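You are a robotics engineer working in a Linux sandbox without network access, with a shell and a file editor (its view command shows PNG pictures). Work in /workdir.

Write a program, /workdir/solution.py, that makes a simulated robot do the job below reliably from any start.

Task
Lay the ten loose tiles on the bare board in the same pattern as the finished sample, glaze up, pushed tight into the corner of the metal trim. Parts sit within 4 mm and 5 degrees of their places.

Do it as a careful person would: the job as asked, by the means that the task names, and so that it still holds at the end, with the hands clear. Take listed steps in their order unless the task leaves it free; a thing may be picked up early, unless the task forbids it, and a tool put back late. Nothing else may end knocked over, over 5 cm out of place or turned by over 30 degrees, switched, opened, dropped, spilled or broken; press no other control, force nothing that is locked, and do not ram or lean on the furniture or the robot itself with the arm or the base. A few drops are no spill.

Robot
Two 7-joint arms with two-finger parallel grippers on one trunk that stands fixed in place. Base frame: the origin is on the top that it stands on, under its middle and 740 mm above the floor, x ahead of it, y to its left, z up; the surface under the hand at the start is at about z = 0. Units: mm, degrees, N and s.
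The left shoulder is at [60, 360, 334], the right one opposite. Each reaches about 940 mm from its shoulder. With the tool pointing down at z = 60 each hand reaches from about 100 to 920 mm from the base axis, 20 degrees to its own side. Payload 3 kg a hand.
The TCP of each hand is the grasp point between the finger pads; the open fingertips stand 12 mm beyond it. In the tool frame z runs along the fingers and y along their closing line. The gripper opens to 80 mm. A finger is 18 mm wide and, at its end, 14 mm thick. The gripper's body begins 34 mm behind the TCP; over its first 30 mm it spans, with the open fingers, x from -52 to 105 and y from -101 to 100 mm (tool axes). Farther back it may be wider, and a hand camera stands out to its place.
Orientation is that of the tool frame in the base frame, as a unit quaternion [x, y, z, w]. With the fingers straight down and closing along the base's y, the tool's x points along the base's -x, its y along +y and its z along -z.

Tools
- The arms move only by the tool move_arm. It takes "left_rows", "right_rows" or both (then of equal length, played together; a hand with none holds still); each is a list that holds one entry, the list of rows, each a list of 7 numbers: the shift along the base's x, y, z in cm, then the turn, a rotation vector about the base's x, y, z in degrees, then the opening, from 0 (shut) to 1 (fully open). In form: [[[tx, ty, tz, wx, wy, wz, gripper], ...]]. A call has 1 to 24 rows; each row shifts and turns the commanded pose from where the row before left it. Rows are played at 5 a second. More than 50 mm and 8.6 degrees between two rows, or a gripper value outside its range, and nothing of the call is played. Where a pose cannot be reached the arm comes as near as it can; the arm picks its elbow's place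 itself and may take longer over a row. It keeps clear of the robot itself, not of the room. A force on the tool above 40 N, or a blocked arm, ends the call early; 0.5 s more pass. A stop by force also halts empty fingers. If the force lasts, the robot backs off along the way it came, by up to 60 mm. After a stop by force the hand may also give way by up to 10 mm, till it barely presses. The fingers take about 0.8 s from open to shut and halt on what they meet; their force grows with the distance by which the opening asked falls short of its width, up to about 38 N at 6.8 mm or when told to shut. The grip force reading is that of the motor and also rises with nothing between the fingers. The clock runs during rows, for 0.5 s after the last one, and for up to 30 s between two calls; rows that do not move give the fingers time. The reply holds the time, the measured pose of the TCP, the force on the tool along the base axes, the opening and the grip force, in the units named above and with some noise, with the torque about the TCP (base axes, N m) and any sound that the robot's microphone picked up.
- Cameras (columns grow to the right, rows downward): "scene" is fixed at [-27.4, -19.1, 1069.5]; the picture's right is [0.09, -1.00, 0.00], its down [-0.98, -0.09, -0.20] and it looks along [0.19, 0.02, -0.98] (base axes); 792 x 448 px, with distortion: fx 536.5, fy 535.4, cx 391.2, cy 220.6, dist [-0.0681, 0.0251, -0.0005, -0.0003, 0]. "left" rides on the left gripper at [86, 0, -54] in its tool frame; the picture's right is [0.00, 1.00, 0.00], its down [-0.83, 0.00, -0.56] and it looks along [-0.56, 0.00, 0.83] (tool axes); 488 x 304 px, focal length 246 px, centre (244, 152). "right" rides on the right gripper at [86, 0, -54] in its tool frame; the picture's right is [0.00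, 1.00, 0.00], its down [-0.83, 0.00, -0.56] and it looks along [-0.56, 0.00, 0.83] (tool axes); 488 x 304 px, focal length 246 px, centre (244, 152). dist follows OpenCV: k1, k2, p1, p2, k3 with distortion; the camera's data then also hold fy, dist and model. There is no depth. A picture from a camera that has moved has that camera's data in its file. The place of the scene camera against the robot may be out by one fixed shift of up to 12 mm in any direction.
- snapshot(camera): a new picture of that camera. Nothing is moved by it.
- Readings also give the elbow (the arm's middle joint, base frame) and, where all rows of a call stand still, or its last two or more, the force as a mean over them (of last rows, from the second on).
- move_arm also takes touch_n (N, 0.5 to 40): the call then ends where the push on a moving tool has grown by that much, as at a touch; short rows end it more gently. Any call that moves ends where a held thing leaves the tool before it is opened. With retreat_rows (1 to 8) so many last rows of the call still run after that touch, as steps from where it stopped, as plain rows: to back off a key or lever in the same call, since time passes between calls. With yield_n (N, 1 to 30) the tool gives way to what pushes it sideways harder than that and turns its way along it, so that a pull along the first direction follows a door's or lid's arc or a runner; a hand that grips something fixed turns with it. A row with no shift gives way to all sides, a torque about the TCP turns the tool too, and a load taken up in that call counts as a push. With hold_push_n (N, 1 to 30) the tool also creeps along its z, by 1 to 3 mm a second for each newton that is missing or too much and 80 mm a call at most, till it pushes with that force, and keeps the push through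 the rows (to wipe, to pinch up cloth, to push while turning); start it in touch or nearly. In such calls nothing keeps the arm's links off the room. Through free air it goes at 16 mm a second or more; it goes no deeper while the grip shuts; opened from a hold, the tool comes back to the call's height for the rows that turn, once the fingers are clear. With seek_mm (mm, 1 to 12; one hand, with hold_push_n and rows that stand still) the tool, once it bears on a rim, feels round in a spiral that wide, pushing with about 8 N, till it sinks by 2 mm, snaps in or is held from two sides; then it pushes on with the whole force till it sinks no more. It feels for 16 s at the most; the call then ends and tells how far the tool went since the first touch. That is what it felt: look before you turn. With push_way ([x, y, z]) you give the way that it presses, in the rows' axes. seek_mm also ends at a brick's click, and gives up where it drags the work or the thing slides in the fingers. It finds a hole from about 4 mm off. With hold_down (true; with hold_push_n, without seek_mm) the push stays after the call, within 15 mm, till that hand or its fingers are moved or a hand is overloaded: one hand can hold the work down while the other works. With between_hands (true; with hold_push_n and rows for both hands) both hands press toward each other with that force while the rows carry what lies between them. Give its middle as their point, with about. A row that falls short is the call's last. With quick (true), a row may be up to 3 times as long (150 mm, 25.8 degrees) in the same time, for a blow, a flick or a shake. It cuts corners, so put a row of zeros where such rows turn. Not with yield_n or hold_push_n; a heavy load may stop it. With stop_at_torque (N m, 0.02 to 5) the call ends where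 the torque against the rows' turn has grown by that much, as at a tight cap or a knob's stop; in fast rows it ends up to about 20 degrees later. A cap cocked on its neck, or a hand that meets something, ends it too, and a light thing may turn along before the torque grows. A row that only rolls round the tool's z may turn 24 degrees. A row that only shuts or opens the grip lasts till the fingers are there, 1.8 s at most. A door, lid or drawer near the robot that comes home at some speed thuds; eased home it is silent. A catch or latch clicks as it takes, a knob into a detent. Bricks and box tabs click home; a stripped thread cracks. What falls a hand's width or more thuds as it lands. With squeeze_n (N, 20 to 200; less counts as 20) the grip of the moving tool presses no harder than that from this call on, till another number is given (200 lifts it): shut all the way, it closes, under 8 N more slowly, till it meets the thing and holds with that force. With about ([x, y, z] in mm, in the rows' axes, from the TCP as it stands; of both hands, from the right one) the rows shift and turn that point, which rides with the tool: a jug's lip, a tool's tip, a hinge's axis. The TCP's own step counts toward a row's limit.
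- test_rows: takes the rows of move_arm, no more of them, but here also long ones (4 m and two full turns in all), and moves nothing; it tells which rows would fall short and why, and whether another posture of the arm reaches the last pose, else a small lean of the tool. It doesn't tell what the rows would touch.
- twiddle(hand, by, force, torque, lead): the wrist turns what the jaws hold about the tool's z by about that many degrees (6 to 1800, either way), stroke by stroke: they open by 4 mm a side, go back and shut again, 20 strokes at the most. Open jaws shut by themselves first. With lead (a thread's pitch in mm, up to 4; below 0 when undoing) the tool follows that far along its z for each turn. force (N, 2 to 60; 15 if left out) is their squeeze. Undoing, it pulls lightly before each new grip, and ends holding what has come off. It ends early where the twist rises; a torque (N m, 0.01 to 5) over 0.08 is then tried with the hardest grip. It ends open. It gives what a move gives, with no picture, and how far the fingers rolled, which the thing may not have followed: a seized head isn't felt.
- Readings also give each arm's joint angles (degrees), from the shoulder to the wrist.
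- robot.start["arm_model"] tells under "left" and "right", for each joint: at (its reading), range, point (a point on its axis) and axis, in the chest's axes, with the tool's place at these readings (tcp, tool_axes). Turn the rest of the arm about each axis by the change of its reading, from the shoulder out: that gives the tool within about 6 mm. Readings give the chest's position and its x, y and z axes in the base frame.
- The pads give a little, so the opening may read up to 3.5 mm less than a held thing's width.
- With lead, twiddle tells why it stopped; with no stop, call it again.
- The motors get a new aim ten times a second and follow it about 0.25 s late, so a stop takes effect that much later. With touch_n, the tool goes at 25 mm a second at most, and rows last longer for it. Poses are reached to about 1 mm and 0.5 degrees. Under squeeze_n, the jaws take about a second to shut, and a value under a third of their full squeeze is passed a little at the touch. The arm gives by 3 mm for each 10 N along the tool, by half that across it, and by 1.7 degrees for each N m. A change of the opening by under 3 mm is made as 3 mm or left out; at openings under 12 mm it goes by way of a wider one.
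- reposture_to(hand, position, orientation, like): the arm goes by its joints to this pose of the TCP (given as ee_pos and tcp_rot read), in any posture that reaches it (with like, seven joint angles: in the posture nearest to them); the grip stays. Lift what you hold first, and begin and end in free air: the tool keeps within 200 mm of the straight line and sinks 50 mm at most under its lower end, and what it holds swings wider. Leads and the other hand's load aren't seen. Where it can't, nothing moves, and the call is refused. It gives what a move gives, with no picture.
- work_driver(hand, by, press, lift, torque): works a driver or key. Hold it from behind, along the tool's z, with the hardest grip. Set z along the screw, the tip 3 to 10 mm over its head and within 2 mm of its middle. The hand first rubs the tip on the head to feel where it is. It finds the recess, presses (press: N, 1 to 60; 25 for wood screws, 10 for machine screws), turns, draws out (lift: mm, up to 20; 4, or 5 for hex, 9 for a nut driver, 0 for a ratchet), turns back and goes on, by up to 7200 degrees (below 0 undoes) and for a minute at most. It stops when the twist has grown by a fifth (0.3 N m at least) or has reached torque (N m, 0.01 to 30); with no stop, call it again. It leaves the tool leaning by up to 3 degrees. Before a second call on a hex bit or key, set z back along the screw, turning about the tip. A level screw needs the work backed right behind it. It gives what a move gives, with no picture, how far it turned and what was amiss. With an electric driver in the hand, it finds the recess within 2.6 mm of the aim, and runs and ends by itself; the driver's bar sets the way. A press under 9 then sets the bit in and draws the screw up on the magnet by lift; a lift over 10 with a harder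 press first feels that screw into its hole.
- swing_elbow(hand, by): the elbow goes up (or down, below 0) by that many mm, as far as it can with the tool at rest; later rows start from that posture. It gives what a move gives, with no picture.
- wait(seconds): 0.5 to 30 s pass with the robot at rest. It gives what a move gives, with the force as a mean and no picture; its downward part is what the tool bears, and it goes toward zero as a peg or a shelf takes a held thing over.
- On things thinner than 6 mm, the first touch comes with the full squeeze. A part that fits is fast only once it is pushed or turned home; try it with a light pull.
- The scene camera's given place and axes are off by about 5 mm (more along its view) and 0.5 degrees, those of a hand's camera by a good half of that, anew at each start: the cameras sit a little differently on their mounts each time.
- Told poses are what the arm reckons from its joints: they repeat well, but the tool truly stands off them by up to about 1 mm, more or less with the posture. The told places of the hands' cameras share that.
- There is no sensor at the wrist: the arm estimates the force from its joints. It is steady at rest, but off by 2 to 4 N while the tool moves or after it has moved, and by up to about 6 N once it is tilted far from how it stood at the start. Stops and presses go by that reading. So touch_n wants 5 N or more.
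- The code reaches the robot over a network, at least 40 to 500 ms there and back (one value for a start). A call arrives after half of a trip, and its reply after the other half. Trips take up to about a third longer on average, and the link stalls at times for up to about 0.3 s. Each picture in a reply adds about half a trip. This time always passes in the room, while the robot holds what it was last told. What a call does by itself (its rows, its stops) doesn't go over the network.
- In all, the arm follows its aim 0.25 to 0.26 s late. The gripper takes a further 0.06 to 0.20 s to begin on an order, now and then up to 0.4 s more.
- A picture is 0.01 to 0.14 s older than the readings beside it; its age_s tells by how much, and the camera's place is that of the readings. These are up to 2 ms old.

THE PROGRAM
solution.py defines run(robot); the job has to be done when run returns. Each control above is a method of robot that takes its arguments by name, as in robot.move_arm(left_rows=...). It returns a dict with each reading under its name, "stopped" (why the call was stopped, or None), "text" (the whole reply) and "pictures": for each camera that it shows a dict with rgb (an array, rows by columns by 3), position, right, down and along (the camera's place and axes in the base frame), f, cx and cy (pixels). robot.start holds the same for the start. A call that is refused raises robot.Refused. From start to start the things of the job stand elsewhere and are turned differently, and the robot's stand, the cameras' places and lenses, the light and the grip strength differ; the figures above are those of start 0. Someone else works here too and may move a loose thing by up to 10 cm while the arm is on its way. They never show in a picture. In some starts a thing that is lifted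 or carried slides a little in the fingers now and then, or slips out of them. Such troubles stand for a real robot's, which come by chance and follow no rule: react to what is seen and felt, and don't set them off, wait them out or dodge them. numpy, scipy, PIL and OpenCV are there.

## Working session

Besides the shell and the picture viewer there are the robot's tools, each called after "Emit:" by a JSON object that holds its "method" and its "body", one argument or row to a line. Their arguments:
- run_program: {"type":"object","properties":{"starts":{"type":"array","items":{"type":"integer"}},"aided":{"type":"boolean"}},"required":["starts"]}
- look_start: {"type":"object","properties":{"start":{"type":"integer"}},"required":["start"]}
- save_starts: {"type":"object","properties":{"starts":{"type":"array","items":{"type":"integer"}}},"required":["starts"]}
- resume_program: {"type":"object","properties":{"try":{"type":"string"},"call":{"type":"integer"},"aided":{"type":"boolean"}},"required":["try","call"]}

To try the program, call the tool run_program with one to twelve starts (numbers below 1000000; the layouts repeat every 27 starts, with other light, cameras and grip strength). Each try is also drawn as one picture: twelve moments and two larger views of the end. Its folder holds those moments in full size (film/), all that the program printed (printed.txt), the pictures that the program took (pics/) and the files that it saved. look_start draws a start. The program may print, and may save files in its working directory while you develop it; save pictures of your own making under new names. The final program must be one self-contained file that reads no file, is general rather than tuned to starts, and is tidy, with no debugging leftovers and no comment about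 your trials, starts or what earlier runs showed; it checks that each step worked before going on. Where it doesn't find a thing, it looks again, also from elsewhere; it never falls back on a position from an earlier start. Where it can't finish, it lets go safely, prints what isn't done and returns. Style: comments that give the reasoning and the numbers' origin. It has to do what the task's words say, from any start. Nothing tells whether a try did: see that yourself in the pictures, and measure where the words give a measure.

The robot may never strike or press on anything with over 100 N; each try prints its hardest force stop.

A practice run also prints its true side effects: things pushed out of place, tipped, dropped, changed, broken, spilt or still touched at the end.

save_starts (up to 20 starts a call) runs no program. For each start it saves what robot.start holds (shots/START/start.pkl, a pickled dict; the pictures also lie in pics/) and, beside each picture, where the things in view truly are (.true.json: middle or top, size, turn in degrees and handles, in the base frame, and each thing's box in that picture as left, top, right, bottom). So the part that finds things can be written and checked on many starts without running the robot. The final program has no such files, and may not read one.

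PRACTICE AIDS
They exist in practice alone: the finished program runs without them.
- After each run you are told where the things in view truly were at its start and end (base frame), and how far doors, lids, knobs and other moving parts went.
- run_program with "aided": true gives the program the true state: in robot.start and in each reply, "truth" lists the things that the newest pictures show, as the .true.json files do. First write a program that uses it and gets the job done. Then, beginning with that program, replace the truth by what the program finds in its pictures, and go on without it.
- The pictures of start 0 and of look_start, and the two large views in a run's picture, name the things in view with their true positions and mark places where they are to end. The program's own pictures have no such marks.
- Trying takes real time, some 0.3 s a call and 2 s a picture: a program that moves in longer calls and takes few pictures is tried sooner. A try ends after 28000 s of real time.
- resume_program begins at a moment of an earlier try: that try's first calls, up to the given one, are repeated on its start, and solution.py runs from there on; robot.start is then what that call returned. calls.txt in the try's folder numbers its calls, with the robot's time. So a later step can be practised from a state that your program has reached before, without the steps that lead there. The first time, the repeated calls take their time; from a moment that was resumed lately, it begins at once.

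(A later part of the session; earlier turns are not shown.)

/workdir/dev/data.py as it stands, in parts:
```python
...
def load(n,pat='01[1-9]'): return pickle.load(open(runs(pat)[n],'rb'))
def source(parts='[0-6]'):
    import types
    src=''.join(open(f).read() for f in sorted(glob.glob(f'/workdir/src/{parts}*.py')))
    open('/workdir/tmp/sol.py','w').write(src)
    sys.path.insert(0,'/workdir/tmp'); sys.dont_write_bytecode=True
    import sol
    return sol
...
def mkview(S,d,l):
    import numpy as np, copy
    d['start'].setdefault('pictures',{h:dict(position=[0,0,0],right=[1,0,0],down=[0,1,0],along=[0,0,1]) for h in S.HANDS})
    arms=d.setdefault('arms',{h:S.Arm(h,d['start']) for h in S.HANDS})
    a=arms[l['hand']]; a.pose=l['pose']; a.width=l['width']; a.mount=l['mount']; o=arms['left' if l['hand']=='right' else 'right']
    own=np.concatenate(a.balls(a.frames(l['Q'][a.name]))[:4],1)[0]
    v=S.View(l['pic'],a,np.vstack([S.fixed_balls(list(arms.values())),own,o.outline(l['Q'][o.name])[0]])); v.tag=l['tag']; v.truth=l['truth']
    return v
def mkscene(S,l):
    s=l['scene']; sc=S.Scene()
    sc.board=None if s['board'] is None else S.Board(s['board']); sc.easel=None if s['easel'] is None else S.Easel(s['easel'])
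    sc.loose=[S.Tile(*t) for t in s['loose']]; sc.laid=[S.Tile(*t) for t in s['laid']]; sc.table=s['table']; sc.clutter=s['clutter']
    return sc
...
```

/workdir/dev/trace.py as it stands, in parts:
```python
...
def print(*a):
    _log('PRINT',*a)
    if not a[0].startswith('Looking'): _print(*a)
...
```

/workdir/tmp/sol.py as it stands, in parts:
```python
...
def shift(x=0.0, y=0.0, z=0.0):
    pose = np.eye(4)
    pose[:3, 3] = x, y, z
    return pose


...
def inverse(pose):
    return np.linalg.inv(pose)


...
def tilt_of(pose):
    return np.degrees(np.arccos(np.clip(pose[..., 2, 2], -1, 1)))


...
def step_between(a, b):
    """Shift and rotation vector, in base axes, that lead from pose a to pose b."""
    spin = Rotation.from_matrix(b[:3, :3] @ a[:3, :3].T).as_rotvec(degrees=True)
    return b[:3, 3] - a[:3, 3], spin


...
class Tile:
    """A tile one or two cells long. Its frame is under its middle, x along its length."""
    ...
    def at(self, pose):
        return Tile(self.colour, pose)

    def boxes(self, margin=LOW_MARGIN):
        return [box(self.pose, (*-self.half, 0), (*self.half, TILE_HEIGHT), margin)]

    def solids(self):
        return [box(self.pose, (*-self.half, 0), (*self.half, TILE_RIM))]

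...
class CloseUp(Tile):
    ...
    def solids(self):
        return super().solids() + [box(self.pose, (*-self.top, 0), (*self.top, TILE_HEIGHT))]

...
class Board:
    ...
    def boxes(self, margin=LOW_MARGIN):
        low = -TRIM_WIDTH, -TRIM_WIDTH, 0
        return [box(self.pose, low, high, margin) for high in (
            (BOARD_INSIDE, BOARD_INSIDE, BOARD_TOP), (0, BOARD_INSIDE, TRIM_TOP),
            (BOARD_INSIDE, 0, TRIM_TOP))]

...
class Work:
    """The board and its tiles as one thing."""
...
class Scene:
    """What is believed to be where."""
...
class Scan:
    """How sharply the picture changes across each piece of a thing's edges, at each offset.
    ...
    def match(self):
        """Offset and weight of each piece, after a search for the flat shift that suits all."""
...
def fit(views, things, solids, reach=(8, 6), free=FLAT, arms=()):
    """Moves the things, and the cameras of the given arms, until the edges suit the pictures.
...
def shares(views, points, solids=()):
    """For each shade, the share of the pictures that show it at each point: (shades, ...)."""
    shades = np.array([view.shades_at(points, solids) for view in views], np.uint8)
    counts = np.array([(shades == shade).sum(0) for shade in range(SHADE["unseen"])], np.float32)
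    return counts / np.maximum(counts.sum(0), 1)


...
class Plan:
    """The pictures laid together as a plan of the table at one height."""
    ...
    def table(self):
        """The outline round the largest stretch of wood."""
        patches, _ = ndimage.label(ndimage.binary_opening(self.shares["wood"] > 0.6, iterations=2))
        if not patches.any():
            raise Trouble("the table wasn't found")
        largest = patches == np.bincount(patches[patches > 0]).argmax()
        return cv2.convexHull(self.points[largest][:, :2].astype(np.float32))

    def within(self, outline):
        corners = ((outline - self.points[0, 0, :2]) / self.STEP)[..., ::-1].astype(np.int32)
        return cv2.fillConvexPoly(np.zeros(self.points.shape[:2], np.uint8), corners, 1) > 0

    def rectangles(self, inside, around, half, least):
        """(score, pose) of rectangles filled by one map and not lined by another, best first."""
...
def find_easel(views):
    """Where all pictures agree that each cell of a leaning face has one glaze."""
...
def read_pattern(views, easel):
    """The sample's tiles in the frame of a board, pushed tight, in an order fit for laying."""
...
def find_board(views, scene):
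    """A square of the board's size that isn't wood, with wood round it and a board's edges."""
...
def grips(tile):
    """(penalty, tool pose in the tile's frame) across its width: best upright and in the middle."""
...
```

```bash
cd /workdir && cat src/60_job.py
```

```text
# ---------------------------------------------------------------------------------------------
# The job
# ---------------------------------------------------------------------------------------------

FIRMLY = 25.0                    # N that end a push; the fully tiled board slides at half that
# A push goes this far past a tile's place. The arm gives by about as much before the loose board
# begins to slide, so the tile ends tight and the board stays.
OVERSHOOT = 1.8
CREEP = 2.0                      # mm a row while pushing; much faster, the board jams on the table
SNUG = 1.0                       # mm and degrees: three times the error of measuring a laid tile
EASY = 3.5                       # the cost up to which a stance needs at most a slight lean
STRIDE = 90.0                    # the board is slid this far at most between two looks
MOST_TROUBLES = 25


class Transfer:
    """How one arm takes a tile to a goal, which is the same tile at another pose."""

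    def __init__(self, tile, goal, grip, pick, put):
        self.tile, self.goal, self.grip, self.pick, self.put = tile, goal, grip, pick, put
        self.cost = pick.cost + put.cost


class Shift:
    """A way to slide the board, as the poses after each of its legs."""

    def __init__(self, poses, cost):
        self.poses, self.cost = poses, cost


class Planner:
    """Chooses arms, grips and spots. It moves nothing."""

    def __init__(self, body):
        self.body, self.scene = body, body.scene

    def picks(self, tile):
        """(cost, space, grip, stance) for each way to pick a tile up."""
        found = [(penalty + space.arm.idleness(), space, grip, pick_stance(space, tile, grip))
                 for space in self.body.spaces(tile) for penalty, grip in grips(tile)]
        return [each for each in found if each[-1]]

    @staticmethod
    def transfer(tile, picks, goal):
        def make(space, grip, pick):
            put = put_stance(space, goal, grip)
            return put and Transfer(tile, goal, grip, pick, put)

        return cheapest(picks, make)

    def push(self, scene, tile, place, axis, overshoot=OVERSHOOT, bound=np.inf):
        """The stance that pushes a tile along one axis of the board until it is level with its place."""
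        direction = -scene.board.pose[:3, axis]
        face = back_face(tile, direction)
        home = back_face(place.at(scene.board.pose @ place.pose), direction)
        distance = (home - face)[:3, 3] @ direction + overshoot
        return push_stance(self.body.spaces(tile, scene), face, distance, bound=bound)

    def pushing_cost(self, scene, place, gaps, bound=np.inf):
        cost, gaps = 0, gaps.copy()
        for axis in np.argsort(-gaps):
            stance = self.push(scene, place.at(scene.board.pose @ shift(*gaps) @ place.pose), place, axis,
                               bound=bound)
            if stance is None:
                return np.inf
            cost, gaps[axis] = max(cost, stance.cost), 0
        return cost

    def fetch(self, tiles, place):
        """The best way to bring one of these tiles to where it can be pushed to its place."""
        scene = self.scene
        picks = {tile: self.picks(tile) for tile in tiles}

        def make(tile, gaps):
            goal = place.at(scene.board.pose @ shift(*gaps) @ place.pose)
            transfer = self.transfer(tile, picks[tile], goal)
            if transfer:
                later = copy.copy(scene)
                later.loose = [other for other in scene.loose if other is not tile]
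                transfer.cost += self.pushing_cost(later, place, gaps)
            return transfer

        return cheapest([(penalty, tile, gaps) for tile in tiles if picks[tile]
                         for penalty, gaps in landings(place)], make)

    def is_free(self, tile, room, without, reserved=()):
        """Whether a tile could lie there, with so much room to all else."""
        scene, balls = self.scene, tile.balls()
        return (scene.inside_table(tile.pose[:3, 3]) > 70
                and box_gaps(balls, scene.low_boxes(without) + scene.tall_boxes() + list(reserved)).min() > room
                and ball_gaps(balls[None], fixed_balls(self.body.arms)[None])[0] > room)

    def aside(self, tile, reserved=()):
        """A way to take a tile to a free spot, best one that both arms can pick from with ease."""
        picks, spaces = self.picks(tile), self.body.spaces(tile)
        best_grip = grips(tile)[0][1]

        def make(goal):
            if not self.is_free(goal, FINGER_ROOM + 5, tile, reserved):
                return None
            again = [pick_stance(space, goal, best_grip) for space in spaces]
            costs = [min(stance.cost, EASY) if stance else EASY for stance in again]
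            transfer = self.transfer(tile, picks, goal) if min(costs) < 1.5 else None
            if transfer:
                transfer.cost += sum(costs)
            return transfer

        spots = [flat_pose(x, y, yaw) for x in range(220, 640, 60) for y in range(-720, 721, 60) for yaw in (0, 90)]
        options = [(apart(spot, tile.pose) / 150, tile.at(spot)) for spot in spots if apart(spot, tile.pose) > 60]
        floor = min([penalty + pick.cost for penalty, _, _, pick in picks], default=0)

        def relative(goal):
            transfer = make(goal)
            if transfer:
                transfer.cost -= floor
            return transfer

        return cheapest(options, relative) if picks else None

    def dislodge(self, tile):
        """A push that takes a tile from where no grip fits to where one does: (stance, pose after)."""
        spaces = self.body.spaces(tile)

        def make(direction, distance):
            way = [tile.at(shift(*direction * part) @ tile.pose) for part in np.arange(distance, 10, -20)]
            if not all(self.is_free(each, -1, tile) for each in way):
                return None
            pick = cheapest([(penalty, space, grip) for space in spaces for penalty, grip in grips(tile)],
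                            lambda space, grip: pick_stance(space, way[0], grip), 2 * EASY)
            stance = pick and push_stance(spaces, back_face(tile, direction), distance)
            if stance:
                stance.cost += pick.cost
                stance.after = way[0].pose
            return stance

        return cheapest([(distance / 50, sign * tile.pose[:3, axis], distance)
                         for axis in (0, 1) for sign in (1, -1) for distance in (30, 55, 80, 110)], make)

    def board_push(self, scene, axis, distance, bound=np.inf):
        """A stance that slides the board along one of its axes with two spread fingers.

        They push on the middle of its outer edge or, while it is bare, on the trim from within.
        """
        way = scene.board.pose @ BOARD_MIDDLE @ turn("z", 90 * axis + 180 * (distance < 0))
        inner = BOARD_MIDDLE[0, 3]
        faces = [(0, way @ shift(-inner - TRIM_WIDTH, 0, BOARD_TOP * (distance > 0)))]
        if distance < 0 and not scene.laid:
            faces.append((0, way @ shift(inner, 0, BOARD_TOP)))
        spaces = self.body.spaces(scene.board, scene)
        return cheapest(faces, lambda face: push_stance(spaces, face, abs(distance), FULL_OPENING, bound))

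    def can_slide(self, start, end, laid):
        """Whether the board can be slid along one leg, with the loose tiles out of the way."""
        move = (inverse(start) @ end)[:3, 3]
        axis, strides = np.abs(move).argmax(), int(np.ceil(length(move) / STRIDE))
        return all(self.board_push(self.scene.supposing(start @ shift(*move * done / strides), laid, []),
                                   axis, move[axis] / strides, 1.5 * EASY) for done in range(strides))

    @staticmethod
    def track(poses, margin):
        """Boxes round what the board sweeps on its way through these poses."""
        boxes = []
        for start, end in zip(poses, poses[1:]):
            move = (inverse(start) @ end)[:2, 3]
            boxes.append(box(start, (*np.minimum(move, 0) - TRIM_WIDTH, 0),
                             (*np.maximum(move, 0) + BOARD_INSIDE, TRIM_TOP), margin))
        return boxes

    def in_the_way(self, poses):
        return [tile for tile in self.scene.loose if box_gaps(tile.balls(), self.track(poses, 12)).min() < 0]

    def laying_cost(self, board, places):
        """How hard the hardest place is with the board at a pose; infinite unless all are easy."""
        worst, bound = 0, EASY + 0.8
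        for count in reversed(range(len(places))):
            scene, place = self.scene.supposing(board, places[:count], []), places[count]
            spaces = self.body.spaces(scene=scene)

            def make(gaps, scene=scene, place=place, spaces=spaces):
                pushing = self.pushing_cost(scene, place, gaps, bound)
                goal = place.at(board @ shift(*gaps) @ place.pose)
                put = np.isfinite(pushing) and cheapest(
                    [(penalty, space, grip) for space in spaces for penalty, grip in grips(goal)],
                    lambda space, grip: put_stance(space, goal, grip), bound)
                return Shift([], max(pushing, put.cost)) if put else None

            best = cheapest([each for each in landings(place) if each[0] < 1], make, bound)
            if best is None:
                return np.inf
            worst = max(worst, best.cost)
        return worst

    def working_spot(self, places):
        """Where to slide the board so that the hands get at all places, and how; None if nowhere.

        It lies at times so close to an arm's foot or the post that no hand fits in between.
        """
        scene, home = self.scene, self.scene.board.pose
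        rim = as_balls(pieces(np.array([(0, 0), (1, 0), (1, 1), (0, 1), (0, 0)]) * (BOARD_INSIDE + TRIM_WIDTH)
                              - TRIM_WIDTH, BOARD_TOP, 20)[:, 0])

        def room(pose):
            balls = carry_balls(pose[None], rim)
            return np.array([ball_gaps(balls, fixed_balls(self.body.arms)[None])[0],
                             box_gaps(balls, scene.tall_boxes()).min(), min(map(scene.inside_table, balls[0]))])

        needed = np.minimum(room(home) - 1, 10)

        def make(poses):
            legs = list(zip(poses, poses[1:]))
            if any((room(pose) < needed).any() for leg in legs for pose in np.linspace(*leg, 10)):
                return None
            cost = self.laying_cost(poses[-1], places)
            # A leg of 25 mm or less needn't be undone: the board then still lies where it lay.
            possible = np.isfinite(cost) and all(
                self.can_slide(a, b, []) and (apart(a, b) <= 25 or self.can_slide(b, a, places)) for a, b in legs)
            return Shift(poses, cost) if possible else None

        options = [(0, [home])]
        distances = [sign * each for each in (24, 50, 80, 120, 160, 200, 250, 300) for sign in (1, -1)]
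        ways = [[shift(*np.roll((a, 0), axis))] for a in distances for axis in (0, 1)]
        ways += [[shift(*np.roll((a, 0), axis)), shift(*np.roll((a, b), axis))]
                 for a in distances for b in distances for axis in (0, 1)]
        for way in ways:
            poses = [home] + [home @ each for each in way]
            effort = 1 + 0.3 * len(way) + np.abs(way[-1][:2, 3]).sum() / 150 + 0.6 * len(self.in_the_way(poses))
            options.append((effort, poses))
        return cheapest(options, make)


class Job:
    def __init__(self, robot):
        self.scene = Scene()
        self.body = Body(robot, self.scene)
        self.eyes, self.planner = Eyes(self.body), Planner(self.body)
        self.carrying = None                # the transfer that is under way
        self.outward = self.homeward = None  # poses that the board is yet to be slid through
        self.checked = False

    # ----- handling a tile

    def pick_up(self, transfer):
        body, scene, tile, arm = self.body, self.scene, transfer.tile, transfer.pick.arm
        body.enter(transfer.pick)
        change = self.eyes.correction(body.snap(arm), CloseUp(tile), scene.solids([tile]), 0.6)
        over, at = (change @ tool for tool in transfer.pick.tools)
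        body.lower(arm, at)
        body.glide(arm, [0])
        if abs(arm.width - 2 * tile.half[1] + 1) > 3:
            raise Trouble(f"the fingers didn't close on the {tile}")
        scene.loose.remove(tile)
        self.carrying = transfer
        body.glide(arm, [over])
        self.check_hold()

    def check_hold(self):
        if self.carrying.pick.arm.width < PITCH - 8:
            raise Trouble(f"the {self.carrying.tile} slipped out of the fingers")

    def seat(self, view):
        """The carried tile as it sits between the pads by now, and by how much it has slid.

        The pads hold a narrow strip, so it may have pivoted, too. That rights itself on landing.
        """
        grip = self.carrying.grip
        planned, pads = view.tool @ inverse(grip), shift(*apply(grip, (0, 0, FINGER_TIP / 2)))
        best, found = None, 0
        for pitch in (0, -8, 8, -16, 16, -24, 24):
            tile = CloseUp(self.carrying.tile.at(planned @ pads @ turn("y", pitch) @ inverse(pads)))
            share = fit([view], [tile], list, (6, 2), SLIDING)[0]
            if share > found + 0.05:
                best, found = tile, share
        if found < 0.5:
            raise Trouble(f"the {tile} has slid in the fingers")
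        return best, (inverse(planned) @ best.pose @ pads - pads)[:3, 3]

    def put_down(self, stance):
        """Sets the carried tile down as planned, and makes sure that it lies there."""
        body, scene, arm, grip = self.body, self.scene, stance.arm, self.carrying.grip
        body.stance = stance
        body.travel(stance, self.carrying.tile.at(inverse(grip)))
        self.check_hold()
        tile = self.carrying.tile.at(stance.tools[-1] @ inverse(grip))
        at = stance.tools[-1]
        if tile.pose[2, 3] > BOARD_TOP / 2:
            view = body.snap(arm)
            held, slid = self.seat(view)
            slid[np.abs(slid) < 2.5] = 0    # less than one view can tell
            at = self.eyes.board_correction(view, held) @ tile.pose @ shift(*-slid) @ grip
        body.lower(arm, at, 6)
        self.check_hold()
        body.glide(arm, [RELEASE_OPENING])
        self.carrying = None
        scene.loose.append(tile)
        body.glide(arm, [above(at, (stance.tools[0] - at)[2, 3])])
        self.eyes.correction(body.snap(arm), CloseUp(tile), scene.solids([tile]), 0.6)

    def carry(self, transfer):
        self.pick_up(transfer)
        self.put_down(transfer.put)

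    def stroke(self, stance, correction):
        """Down, along and up again, moved as a look from above tells."""
        body, arm = self.body, stance.arm
        body.enter(stance)
        change = correction(body.snap(arm))
        _, start, end, _ = (change @ tool for tool in stance.tools)
        body.lower(arm, start)
        body.glide(arm, [end], FIRMLY, CREEP)
        clear = shift(*(start - end)[:3, 3] * STAND_OFF / apart(start, end)) @ end
        body.glide(arm, [clear, clear, above(clear)])

    def clear_away(self, tile, reserved=()):
        """Takes a tile to a free spot, or pushes it out of a tight one. Tells whether it could."""
        transfer = self.planner.aside(tile, reserved)
        if transfer:
            self.carry(transfer)
            return True
        stance = self.planner.dislodge(tile)
        if stance:
            solids = self.scene.solids([tile])
            self.stroke(stance, lambda view: self.eyes.correction(view, tile.at(tile.pose), solids, 0.6))
            tile.pose = stance.after
            self.eyes.take_stock(tile.pose[:3, 3])
        return bool(stance)

    # ----- laying

    def misfit(self, tile, place):
        """A tile's gaps to its place along the board's axes, and its twist."""
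        pose = inverse(self.scene.board.pose) @ tile.pose
        return (pose - place.pose)[:2, 3], wrap(yaw_of(pose) - yaw_of(place.pose), tile.symmetry)

    def can_be_pushed(self, tile, place):
        gaps, twist = self.misfit(tile, place)
        return (tile.colour == place.colour and gaps.min() > -3 and abs(twist) < 25
                and abs(tile.pose[2, 3] - BOARD_TOP) < 2 and tilt_of(tile.pose) < 3)

    def push(self, tile, place, axis, overshoot):
        stance = self.planner.push(self.scene, tile, place, axis, overshoot)
        if stance is None:
            raise Trouble(f"no hand gets behind the {tile}")
        self.stroke(stance, self.eyes.board_correction)
        gaps = self.misfit(tile, place)[0] * (np.arange(2) != axis)
        tile.pose = self.scene.board.pose @ shift(*gaps) @ place.pose

    def push_home(self, tile, place):
        """Pushes from both open sides, the long way first, until the tile is seen to lie tight."""
        for attempt in range(4):
            gaps, twist = self.misfit(tile, place)
            for axis in np.argsort(-gaps):
                if gaps[axis] > SNUG / 2 or abs(twist) > SNUG:
                    self.push(tile, place, axis, OVERSHOOT + 0.7 * attempt)
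            self.eyes.inspect([tile], 1 + (attempt > 0))
            gaps, twist = self.misfit(tile, place)
            if max(*np.abs(gaps), abs(twist) / 1.5) < SNUG * (1 + attempt / 2):
                self.scene.loose.remove(tile)
                self.scene.laid.append(tile)
                return
        raise Trouble(f"the {tile} doesn't go home")

    def lay_next(self):
        """One step toward filling the next place."""
        place, strays = self.eyes.places[len(self.scene.laid)], self.scene.strays()
        if len(strays) == 1 and self.can_be_pushed(strays[0], place):
            self.push_home(strays[0], place)
            return
        tiles = strays or [tile for tile in self.scene.loose if tile.colour == place.colour]
        transfer = len(strays) < 2 and self.planner.fetch(
            [tile for tile in tiles if tile.colour == place.colour], place)
        if transfer:
            self.carry(transfer)
            return
        # Either a neighbour of the board keeps the fingers out, or the tile needs a fresh grip.
        near = box(self.scene.board.pose @ shift(*place.pose[:2, 3]), (-30, -30, 0), (110, 110, TRIM_TOP))
        neighbours = [tile for tile in self.scene.loose if box_gaps(tile.balls(), [near]).min() < 0]
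        if not any(self.clear_away(tile, [near]) for tile in strays or neighbours + tiles):
            raise Trouble(f"no hand can bring a {place} to its place")

    # ----- the board

    def slide_board(self, goal):
        """One stride toward a pose. Tells whether there was one to make."""
        scene = self.scene
        move = (inverse(scene.board.pose @ BOARD_MIDDLE) @ goal @ BOARD_MIDDLE)[:2, 3]
        for axis in np.argsort(-np.abs(move)):
            distance = move[axis] / max(1, np.ceil(abs(move[axis]) / (STRIDE + 5)))
            stance = abs(distance) > 12 and self.planner.board_push(scene, axis, distance)
            if stance:
                self.stroke(stance, self.eyes.board_correction)
                scene.move_board(scene.board.pose @ shift(*np.roll((distance, 0), axis)))
                self.eyes.inspect([])
                return True
        return False

    def make_room(self):
        way = [self.scene.board.pose] + self.outward
        tiles = self.planner.in_the_way(way)
        if tiles:
            reserved = self.planner.track(self.homeward[::-1] + self.outward[-1:], 40)
            if not any(self.clear_away(tile, reserved) for tile in tiles):
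                raise Trouble(f"the {tiles[0]} can't be taken out of the board's way")
        elif not self.slide_board(self.outward[0]):
            self.outward.pop(0)

    def check_all(self):
        """Measures every tile, and pushes once more on each row that has a gap."""
        laid, places = self.scene.laid, self.eyes.places
        self.eyes.inspect(laid, 3)
        pushes = set()
        for tile, place in zip(laid, places):
            gaps, twist = self.misfit(tile, place)
            for axis in np.flatnonzero((gaps > 2 * SNUG) | (abs(twist) > 3 * SNUG)):
                in_line = [index for index, other in enumerate(places) if np.ptp(np.sign(
                    other.corners()[:, 1 - axis] - place.pose[1 - axis, 3] + 5))]
                pushes.add((max(in_line), axis))
        for index, axis in pushes:
            self.push(laid[index], places[index], axis, OVERSHOOT + 1)
        if pushes:
            raise Trouble("a laid tile had come loose")
        self.checked = True

    # ----- the whole

    def step(self):
        """Does the next thing that is due."""
        scene, places = self.scene, self.eyes.places
        if self.outward is None:
            self.eyes.get_to_know()
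            spot = self.planner.working_spot(self.eyes.places)
            poses = spot.poses if spot else [scene.board.pose]
            self.outward, self.homeward = poses[1:], poses[-2::-1] or poses
        elif self.eyes.missing():
            self.eyes.take_stock((scene.board.pose @ BOARD_MIDDLE)[:3, 3])
        elif self.outward:
            self.make_room()
        elif len(scene.laid) < len(places):
            self.lay_next()
        elif self.homeward:
            if not self.slide_board(self.homeward[0]):
                self.homeward.pop(0)
        else:
            self.check_all()

    def free_hand(self):
        """Puts back what the working hand holds, or failing that lowers it, and lifts the hand."""
        body, arm = self.body, self.body.stance.arm

        def lift():
            if arm.pose[2, 3] < HOVER + FINGER_TIP:
                body.glide(arm, [above(arm.pose, HOVER + FINGER_TIP + 3 - arm.pose[2, 3])])

        if self.carrying and arm.width > PITCH - 8:
            with contextlib.suppress(Trouble):
                lift()
                space = body.spaces()[body.arms.index(arm)]
                stance = put_stance(space, self.carrying.tile, self.carrying.grip)
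                if stance:
                    self.put_down(stance)
        if self.carrying and arm.width > PITCH - 8:
            with contextlib.suppress(Trouble):
                body.glide(arm, [above(arm.pose, self.carrying.grip[2, 3] - arm.pose[2, 3])], touch=GENTLY)
        self.carrying = None
        if arm.width > arm.opening + 5:
            body.glide(arm, [min(arm.width + 9, FULL_OPENING)])
        lift()

    def begin(self):
        for arm in self.body.arms:
            view = self.body.snap(arm, self.body.robot.start["pictures"][arm.name])
            fit([view], [], list, (12, 2), arms=[arm])
            # A hand may start right beside the easel; straight up is the one way known to be free.
            with contextlib.suppress(Trouble):
                self.body.glide(arm, [above(arm.pose, TALLEST + 80 - arm.pose[2, 3])])

    def work(self):
        troubles, shaken = 0, False
        while not self.checked and troubles < MOST_TROUBLES:
            try:
                if shaken and self.outward is not None:
                    point = self.body.stance.arm.pose[:3, 3] * (1, 1, 0)
                    self.free_hand()
                    self.eyes.take_stock(point)
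                shaken = False
                self.step()
            except Trouble as trouble:
                print(f"Looking again: {trouble}.")
                troubles, shaken = troubles + 1, True
                if self.body.stance:
                    self.body.stance.arm.letdowns.append(self.body.stance.tools[0])

    def finish(self):
        with contextlib.suppress(Trouble):
            if self.body.stance:
                self.free_hand()
            for arm in self.body.arms:
                self.body.park(arm)
        if self.checked:
            print("Done: all tiles lie tight in the sample's pattern.")
        else:
            print(f"Not done: {len(self.scene.laid)} tiles are laid.")


def run(robot):
    job = Job(robot)
    try:
        job.begin()
        job.work()
    finally:
        job.finish()
```

```bash
cd /workdir && cat tmp/w1.py tmp/v.py; ls runs | tr '\n' ' '; cat > tmp/g1.py <<'E'
import sys; sys.path.insert(0,'dev')
from data import *
import numpy as np
S=source()
np.set_printoptions(precision=2,suppress=True,linewidth=200)
d=load(136,'017')
L=[l for l in d['log'] if l['scene']['clutter'] is None][2:]
print(len(L))
views=[mkview(S,d,l) for l in L]
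sc=S.Scene(); sc.easel=S.find_easel(views); places=S.read_pattern(views,sc.easel); sc.table=S.Plan(views,0,sc.solids()).table(); sc.board=S.find_board(views,sc)
plan=S.Plan(views,S.TILE_RIM,sc.solids())
for colour in S.TILE_CELLS:
    glazed = plan.shares[colour] * plan.within(sc.table)
    around = (glazed + plan.covered) / 2
    for score, pose in plan.rectangles(glazed, around, S.Tile(colour, None).half, 0.25)[:6]:
        r=[]
        for vs in (views,[v for v in views if v.arm.name=='left'],[v for v in views if v.arm.name=='right']):
            t=S.Tile(colour,pose); r.append((round(S.fit(vs,[t],sc.solids,(6,6))[0],2),t.pose[:2,3]))
        print(colour,round(score,2),r)
for h in S.HANDS:
    a=[l['mount'] for l in d['log'] if l['hand']==h]
    print(h,np.concatenate(S.step_between(a[0],a[-1])),np.concatenate(S.step_between(a[1],a[-1])))
E
python3 tmp/g1.py
```

```text
import sys; sys.path.insert(0,'dev')
from data import *
import numpy as np, time
S=source()
class R: pass
def mkjob(n,pat,tag):
    d=load(n,pat); l=[l for l in d['log'] if int(l['tag'])>=tag][0]; mkview(S,d,l); r=R(); r.start=d['start']; J=S.Job(r); J.scene.__dict__.update(mkscene(S,l).__dict__)
    for a in J.body.arms: a.posture=l['Q'][a.name]; a.pose=a.tool_at(a.posture)
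    return J
PL=[('yellow',25.5,25.5,0),('white',102.5,25.5,0),('white',51.5,76.5,0),('blue',25.5,127.5,0),('blue',25.5,178.5,0),('green',76.5,153.5,90),('green',128.5,102.5,90),('green',179.5,51.5,90),('yellow',179.5,128.5,0),('white',153.5,179.5,0)]
places=[S.Tile(c,S.flat_pose(x,y,a,S.BOARD_TOP)) for c,x,y,a in PL]
if __name__=='__main__':
    J=mkjob(136,'017',60); P=J.planner; home=J.scene.board.pose
    print([(p[:2,3].round().tolist(),(2*h).round().tolist()) for p,h in J.scene.tall_boxes()]); print(S.yaw_of(home))
    ds=[-300,-250,-200,-160,-120,-80,-50,-24,0,24,50,80,120,160,200,250,300]
    for b in [-80,-50,-24,0,24]:
        print(b,[round(float(P.laying_cost(home@S.shift(a,b),places)),1) for a in ds])
    for a in (-160,160):
      for laid in ([],places):
        print(a,len(laid),[(s:=P.board_push(J.scene.supposing(home@S.shift(x),laid,[]),0,np.sign(a)*40)) and round(s.cost,1) for x in range(-240,241,40)])
import sys; sys.path.insert(0,'dev')
from data import *
S=source()
run,n=sys.argv[1],int(sys.argv[2]); tags=sys.argv[3].split(','); d=load(n,run); ims=[]
for l in d['log']:
    if l['tag'] in tags or any('-' in t and int(t.split('-')[0])<=int(l['tag'])<=int(t.split('-')[1]) for t in tags):
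        v=mkview(S,d,l); sc=mkscene(S,l)
        im=draw(S,v,sc.low_things() if len(sys.argv)<5 else [],sc if sc.easel else None,scale=2)
        S.cv2.putText(im,l['tag']+l['hand'][0],(5,30),0,1,(0,255,255),2); ims.append(im)
cols=1 if len(ims)<2 else 2 if len(ims)<5 else 3 if len(ims)<13 else 4
sheet(ims,cols,scale=min(1,1.5/cols))
003_start2 004_start5 005_start0 006_start0 007_start0 008_start0 009_start0 010_start24 010_start6 011_start0 011_start13 012_start109 012_start110 012_start111 012_start112 012_start113 012_start114 012_start115 012_start116 012_start117 012_start118 012_start119 012_start121 013_start120 013_start122 013_start123 013_start124 013_start125 013_start126 013_start127 013_start128 013_start129 013_start130 013_start131 013_start132 014_start147 015_start135 015_start137 015_start138 015_start147 016_start137 017_start135 017_start136 017_start138 017_start147 018_start135 018_start137 16
yellow 0.71 [(np.float64(0.72), array([418.61, 187.3 ])), (np.float64(0.93), array([418.66, 187.25])), (np.float64(0.56), array([432.07, 198.62]))]
yellow 0.7 [(np.float64(0.82), array([437.09, 447.92])), (np.float64(0.96), array([437.15, 448.01])), (np.float64(0.34), array([446.37, 436.2 ]))]
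yellow 0.34 [(np.float64(0.39), array([ 331.48, -978.4 ])), (np.float64(0.0), array([ 333., -978.])), (np.float64(0.39), array([ 331.48, -978.4 ]))]
blue 0.57 [(np.float64(0.69), array([424.63, 284.01])), (np.float64(0.98), array([424.61, 284.09])), (np.float64(0.63), array([443.45, 294.86]))]
blue 0.53 [(np.float64(0.54), array([326.02,  24.06])), (np.float64(1.0), array([326.04,  23.96])), (np.float64(0.46), array([338.67,  40.09]))]
green 0.94 [(np.float64(1.0), array([ 85.52, 572.31])), (np.float64(1.0), array([ 85.52, 572.31])), (np.float64(0.0), array([ 84., 570.]))]
green 0.81 [(np.float64(0.97), array([490.98, 604.22])), (np.float64(0.97), array([490.98, 604.22])), (np.float64(0.0), array([492., 603.]))]
green 0.65 [(np.float64(0.64), array([95.76, 96.16])), (np.float64(1.0), array([95.75, 96.12])), (np.float64(0.39), array([105.82, 104.24]))]
white 0.87 [(np.float64(0.77), array([291.84, 489.68])), (np.float64(0.86), array([291.84, 489.65])), (np.float64(0.07), array([302.8 , 495.39]))]
white 0.77 [(np.float64(0.65), array([470.44, -41.11])), (np.float64(0.96), array([470.37, -41.47])), (np.float64(0.49), array([479.68, -30.28]))]
white 0.52 [(np.float64(0.45), array([101.1 , -39.45])), (np.float64(0.95), array([101.08, -39.45])), (np.float64(0.33), array([108.18, -26.89]))]
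white 0.39 [(np.float64(0.21), array([  67.06, -276.08])), (np.float64(0.02), array([  73.23, -270.59])), (np.float64(0.28), array([  66.82, -276.31]))]
white 0.34 [(np.float64(0.34), array([ 503.18, -774.61])), (np.float64(0.0), array([ 495., -771.])), (np.float64(0.34), array([ 503.18, -774.61]))]
white 0.32 [(np.float64(0.24), array([ 589.37, -777.49])), (np.float64(0.0), array([ 591., -774.])), (np.float64(0.24), array([ 589.37, -777.49]))]
left [-2.22 -1.17 -1.22 -0.05 -0.18 -0.19] [ 0.18 -0.52  0.28 -0.12 -0.18 -0.2 ]
right [ 5.14 -1.12  0.68  0.16 -0.13  0.01] [ 3.96  1.25  0.11  2.05 -0.15 -1.58]
```

```bash
cd /workdir && cat > tmp/g2.py <<'E'
import sys; sys.path.insert(0,'dev')
from data import *
import numpy as np
S=source()
np.set_printoptions(precision=2,suppress=True,linewidth=200)
for n,pat in [(136,'017'),(135,'017'),(138,'017'),(147,'017'),(137,'015')]:
    d=load(n,pat)
    L=[l for l in d['log'] if l['scene']['clutter'] is None][2:]
    views=[mkview(S,d,l) for l in L]
    for h in S.HANDS:
        a=[l['mount'] for l in d['log'] if l['hand']==h]; arm=d['arms'][h]; arm.mount=a[0]
        S.fit([v for v in views if v.arm is arm],[],list,(12,2),arms=[arm])
        print(n,h,np.concatenate(S.step_between(a[0],a[-1])),np.concatenate(S.step_between(a[1],a[-1])),np.concatenate(S.step_between(arm.mount,a[-1])))
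E
python3 tmp/g2.py; python3 tmp/v.py 017 136 0,1 x
```

```text
136 left [-2.22 -1.17 -1.22 -0.05 -0.18 -0.19] [ 0.18 -0.52  0.28 -0.12 -0.18 -0.2 ] [ 0.13 -0.35  0.21 -0.12 -0.13 -0.12]
136 right [ 5.14 -1.12  0.68  0.16 -0.13  0.01] [ 3.96  1.25  0.11  2.05 -0.15 -1.58] [-0.14 -0.6  -0.13 -0.12  0.09 -0.26]
135 left [-2.58 -1.76  3.38 -0.02  0.12  0.59] [-0.18  0.1  -0.25  0.04  0.14  0.02] [-0.03 -0.46 -0.02 -0.13  0.02 -0.17]
135 right [-4.22 -0.08  2.24  0.18 -0.11 -0.26] [-0.19 -0.17 -0.08 -0.01  0.04 -0.09] [-0.01 -0.38  0.05 -0.06 -0.02 -0.17]
138 left [-0.45  3.54  0.28 -0.03 -0.01  0.24] [-0.15  0.32 -0.08  0.08  0.05  0.11] [ 0.09 -0.03  0.17 -0.03 -0.1  -0.  ]
138 right [ 1.38 -0.52 -2.47  0.18 -0.   -0.15] [-0.19  0.19 -0.04  0.05  0.01  0.08] [ 0.35 -0.5   0.65 -0.08 -0.39 -0.22]
147 left [-2.69  2.    6.31  0.2  -0.04  0.08] [-0.1  -0.01 -0.09  0.06  0.05 -0.06] [-0.38 -0.15 -0.65 -0.02  0.44 -0.08]
147 right [ 0.83  2.87 -2.99  0.4   0.12  0.02] [-0.15  0.17 -0.07  0.09  0.07  0.04] [ 0.11 -0.27  0.27 -0.01 -0.15 -0.13]
137 left [ 1.8   1.39 -4.07 -0.02 -0.01  0.3 ] [-0.07  0.04  0.18  0.09 -0.12 -0.02] [ 0.25  0.01  0.54  0.05 -0.3  -0.02]
137 right [ 1.86 -1.76  0.92 -0.39 -0.18 -0.27] [ 0.01 -0.47  0.12 -0.15 -0.1  -0.16] [ 0.04 -0.52  0.14 -0.15 -0.08 -0.18]
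```

View /workdir/tmp/o.png

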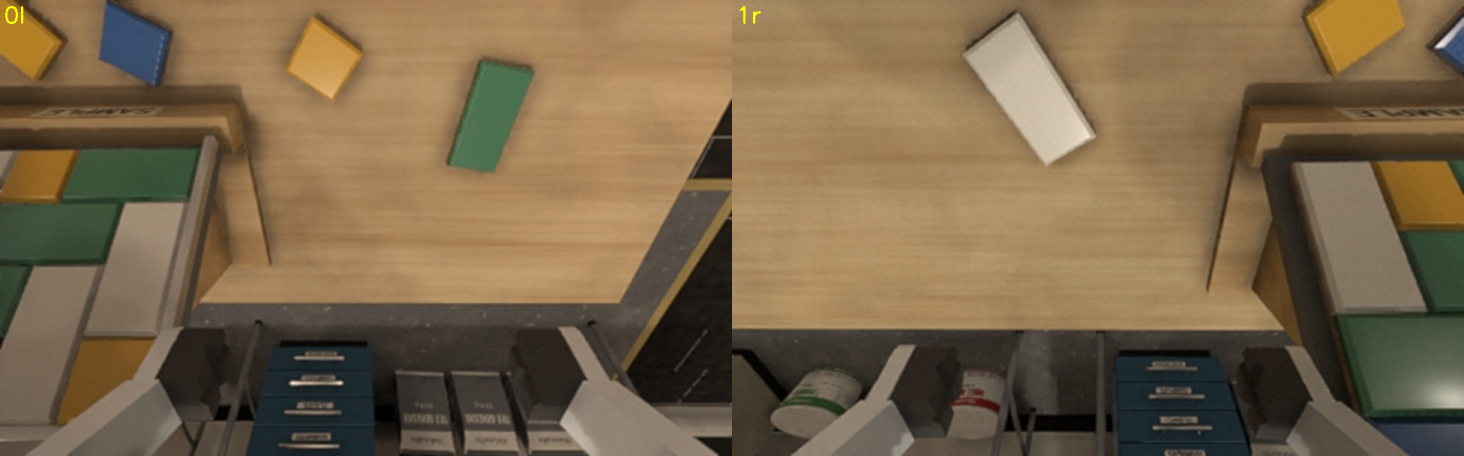

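```bash
cd /workdir && grep -n "PRINT" -B3 -A2 runs/017_start147/log.txt | cut -c1-220 | head -70; python3 tmp/v.py 017 147 114,506
```

```text
22-[107 183s] stroke r[373.4 -64.9  71.7  86.5   0. ]c0.0 F [-0.5 -7.5  1.5] 
23-[111 189s] inspect board [ 291.5 -105.   176.6] q[0.86] [-0.3 -0.3 -0.1] 
24-[111 189s] fetch white oblong tile r[352.2  67.3  14.  168.5   0. ]c0.0 -> r[292.4 -47.5  26.7 176.6   0. ]c0.1 grip -0 cost 0.6 
25:[114 194s] PRINT Looking again: the white oblong tile isn't where it was.
26-[122 210s] take_stock board [ 291.3 -105.3    0.   176.6    0. ] g[181 102   0 167   0] g[188 269   0   1   0] g[ 346 -283    0  172    0] w[ 305 -407    0  169    0] b[ 169 -517    0   71    0] w[ 100 -181    0   86 
27-[122 210s] fetch white oblong tile l[ 100.3 -180.7   14.   -94.3    0. ]c0.0 -> l[292.2 -47.7  26.7 176.6   0. ]c0.0 grip -0 cost 1.4 (2s)
--
68-[221 372s] inspect board [ 291.4 -105.3  176.6] q[0.81] [-4.3 -0.2 -0.7] 
69-[225 380s] inspect board [ 291.4 -105.4  176.5] q[0.94] [-0.2  0.1  0.1] 
70-[225 380s] fetch blue square tile r[ 169.  -518.6   15.9 -108.9   15. ]c1.4 -> r[ 361.2 -205.4   28.6   -3.5   15. ]c0.1 grip 1 cost 3.5 (3s)
71:[228 392s] PRINT Looking again: no clear way for the right arm.
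72-[261 438s] take_stock board [ 291.6 -104.4    0.   176.8    0. ] g[182 102   0 166   0] g[189 269   0   0   0] g[ 347 -284    0  172    0] w[ 304 -407    0  168    0] b[ 170 -520    0   71    0] y[ 487 -373    0   51 
73-[261 438s] fetch blue square tile r[ 169.2 -521.3   15.9   70.9   15. ]c1.5 -> r[ 328.  -185.    28.6  176.8   15. ]c0.1 grip -1 cost 4.3 (5s)
74-[265 454s] correction blue square tile [-0.2  0.3] -0.1 q[0.83] 
75-[267 457s] lower [ 168.9 -520.9   15.9] off [0.4 0.  0.1] dF [ 0.9  1.1 -0.2]
76-[270 460s] refused right [ -59.6   18.1  -18.3 -156.9 -143.5  203.    -4.3] [ -36.3   17.9   11.2 -153.4    4.3  185.7  -16. ]
77:[270 460s] PRINT Looking again: a move was refused: it found no way there; nothing moved.
78-[273 464s] lower [ 169.2 -521.3   15.9] off [0.5 0.5 0.4] dF [ 0.2 -0.7  1.6]
79-[276 467s] correction blue square tile [0.5 0.4] -0.3 q[0.83] 
80-[294 499s] take_stock board [ 291.6 -104.4    0.   176.8    0. ] g[182 102   0 166   0] g[189 269   0   0   0] g[ 347 -284    0  172    0] w[ 304 -407    0  168    0] y[ 487 -373    0   51    0] b[ 170 -520    0   71 
81-[294 499s] fetch blue square tile r[ 171.6 -520.6   15.9  -19.4   15. ]c2.3 -> r[ 362.  -204.    28.6   -3.2   15. ]c0.1 grip 1 cost 4.4 (4s)
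82:[294 499s] PRINT Looking again: no clear way for the right arm.
83-[303 518s] take_stock board [ 291.6 -104.4    0.   176.8    0. ] g[182 102   0 166   0] g[189 269   0   0   0] g[ 347 -284    0  172    0] w[ 304 -407    0  168    0] y[ 487 -373    0   51    0] b[ 170 -520    0   71 
84-[303 518s] fetch blue square tile r[ 165.9 -532.3   15.9 -109.4   15. ]c1.7 -> r[ 374.  -204.6   28.6   -3.2   15. ]c0.1 grip 13 cost 4.5 (5s)
85:[303 518s] PRINT Looking again: no clear way for the right arm.
86-[311 538s] take_stock board [ 291.6 -104.4    0.   176.8    0. ] g[182 102   0 166   0] g[189 269   0   0   0] g[ 347 -284    0  172    0] w[ 304 -407    0  168    0] y[ 487 -373    0   51    0] b[ 170 -520    0   71 
87-[311 538s] fetch blue square tile r[ 169.9 -521.    15.9   70.6   15. ]c1.4 -> r[ 344.8 -184.7   28.6  -93.2   15. ]c1.1 grip -1 cost 4.5 (4s)
--
119-[398 691s] correction green oblong tile [ 1.2 -0.7] 0.4 q[0.92] 
120-[400 694s] lower [182.7 101.3  14. ] off [0.4 0.5 0.6] dF [1.5 1.6 0.7]
121-[404 699s] refused left [ -28.3   16.4  -50.1 -157.6 -132.6  196.8   54.3] [ -60.9   10.    19.3 -159.5  -16.7  168.5   61.3]
122:[404 699s] PRINT Looking again: a move was refused: it found no way there; nothing moved.
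123-[407 704s] lower [181.5 102.   14. ] off [0.1 0.4 0.6] dF [ 0.6 -0.6  0.1]
124-[410 706s] correction green oblong tile [0.2 0.4] -0.2 q[0.98] 
--
145-[473 827s] correction green oblong tile [-0.2 -0.5] -0.1 q[0.94] 
146-[475 830s] lower [189.8 268.9  15.9] off [-0.4  0.1 -0.3] dF [-0.1 -0.7  0.4]
147-[478 833s] refused left [ -43.6   17.7   29.1 -161.   144.6  202.    19.6] [  10.5   16.6  -30.5 -159.9    7.2  186.3   30.7]
148:[478 833s] PRINT Looking again: a move was refused: it found no way there; nothing moved.
149-[481 837s] lower [190.  269.4  15.9] off [-0.4 -0.9 -0. ] dF [-0.9 -2.2 -0.2]
150-[484 839s] correction green oblong tile [ 0.2 -0.6] 0.0 q[0.94] 
--
153-[500 872s] correction green oblong tile [-0.5  0.1] -0.3 q[0.9] 
154-[502 875s] lower [190.1 269.   15.9] off [-0.1  0.1 -0.1] dF [-1.3  0.7  2.4]
155-[506 881s] seat slid [0.2 0.  0.5] tilt 0 
156:[506 881s] PRINT Looking again: the board isn't where it was.
157-[509 887s] lower [190.6 268.9  15.9] off [-0.1 -0.3 -0. ] dF [ 0.   1.3 -0.7]
158-[512 890s] correction green oblong tile [-0.  -0.4] 0.2 q[0.98] 
159:[515 900s] PRINT Not done: 7 tiles are laid.
160-[515 900s] real 593 cpu 83
```

View /workdir/tmp/o.png

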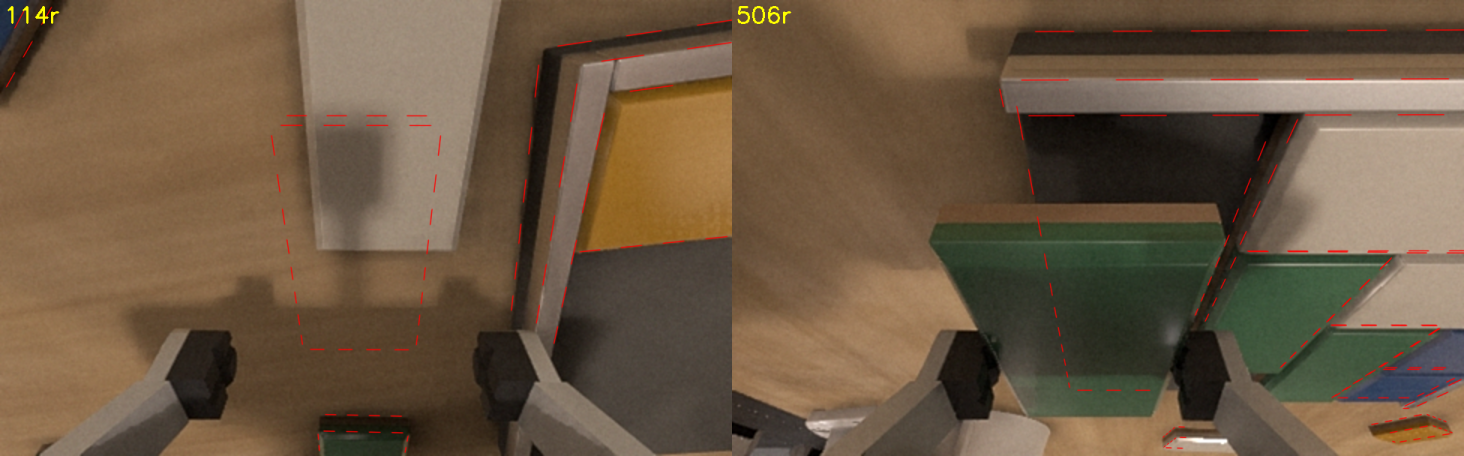

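```bash
cd /workdir && cat > tmp/g3.py <<'E'
import sys; sys.path.insert(0,'dev')
from data import *
import numpy as np
S=source()
np.set_printoptions(precision=2,suppress=True,linewidth=200)
d=load(147,'017')
l=[l for l in d['log'] if l['tag']=='506'][0]
v=mkview(S,d,l); sc=mkscene(S,l)
print(v.tool)
for off in (0,18,-18):
    t=S.Tile('green',np.eye(4)); grip=S.shift(off)@S.grips(t)[5][1]
    held=t.at(v.tool@S.inverse(grip)); print(S.tilt_of(held.pose))
    w=S.Work(sc.board,sc.laid); solids=sc.solids([sc.board]+sc.laid)+held.boxes()
    s=S.Scan(v,w,solids,(6,2)); print(s.count,np.abs(s.by_search).max(0))
    print(S.fit([v],[w],lambda:solids,(6,2)),np.concatenate(S.step_between(sc.board.pose,w.pose)))
s=S.Scan(v,w,solids,(.3,.3)); o,vo=s.match()
import cv2
im=cv2.resize(v.rgb[:,:,::-1].astype(np.uint8),None,fx=3,fy=3)
for (a,b),oo,vv in zip(s.ends,o,vo):
    m=((a+b)/2+.5)*3; cv2.circle(im,(int(m[0]),int(m[1])),3,(0,255,0) if vv>.2 and abs(oo)<1.5 else (0,0,255) if vv<=.2 else (255,0,255),-1)
cv2.imwrite('tmp/o.png',im)
E
python3 tmp/g3.py
```

```text
[[  0.06   1.    -0.01 197.7 ]
 [  0.96  -0.06  -0.26 -49.7 ]
 [ -0.26   0.    -0.97  60.6 ]
 [  0.     0.     0.     1.  ]]
29.798964006704093
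105 [18.84 19.39 12.43]
[np.float64(0.780952380952381)] [-0.01 -4.42  0.    0.    0.    0.85]
29.798964006704093
102 [18.84 19.39 12.78]
[np.float64(0.7920792079207921)] [-0.12 -4.18  0.    0.    0.    0.93]
29.798964006704093
106 [18.84 19.39 12.3 ]
[np.float64(0.7735849056603774)] [-0.07 -4.25  0.    0.    0.    0.9 ]
```

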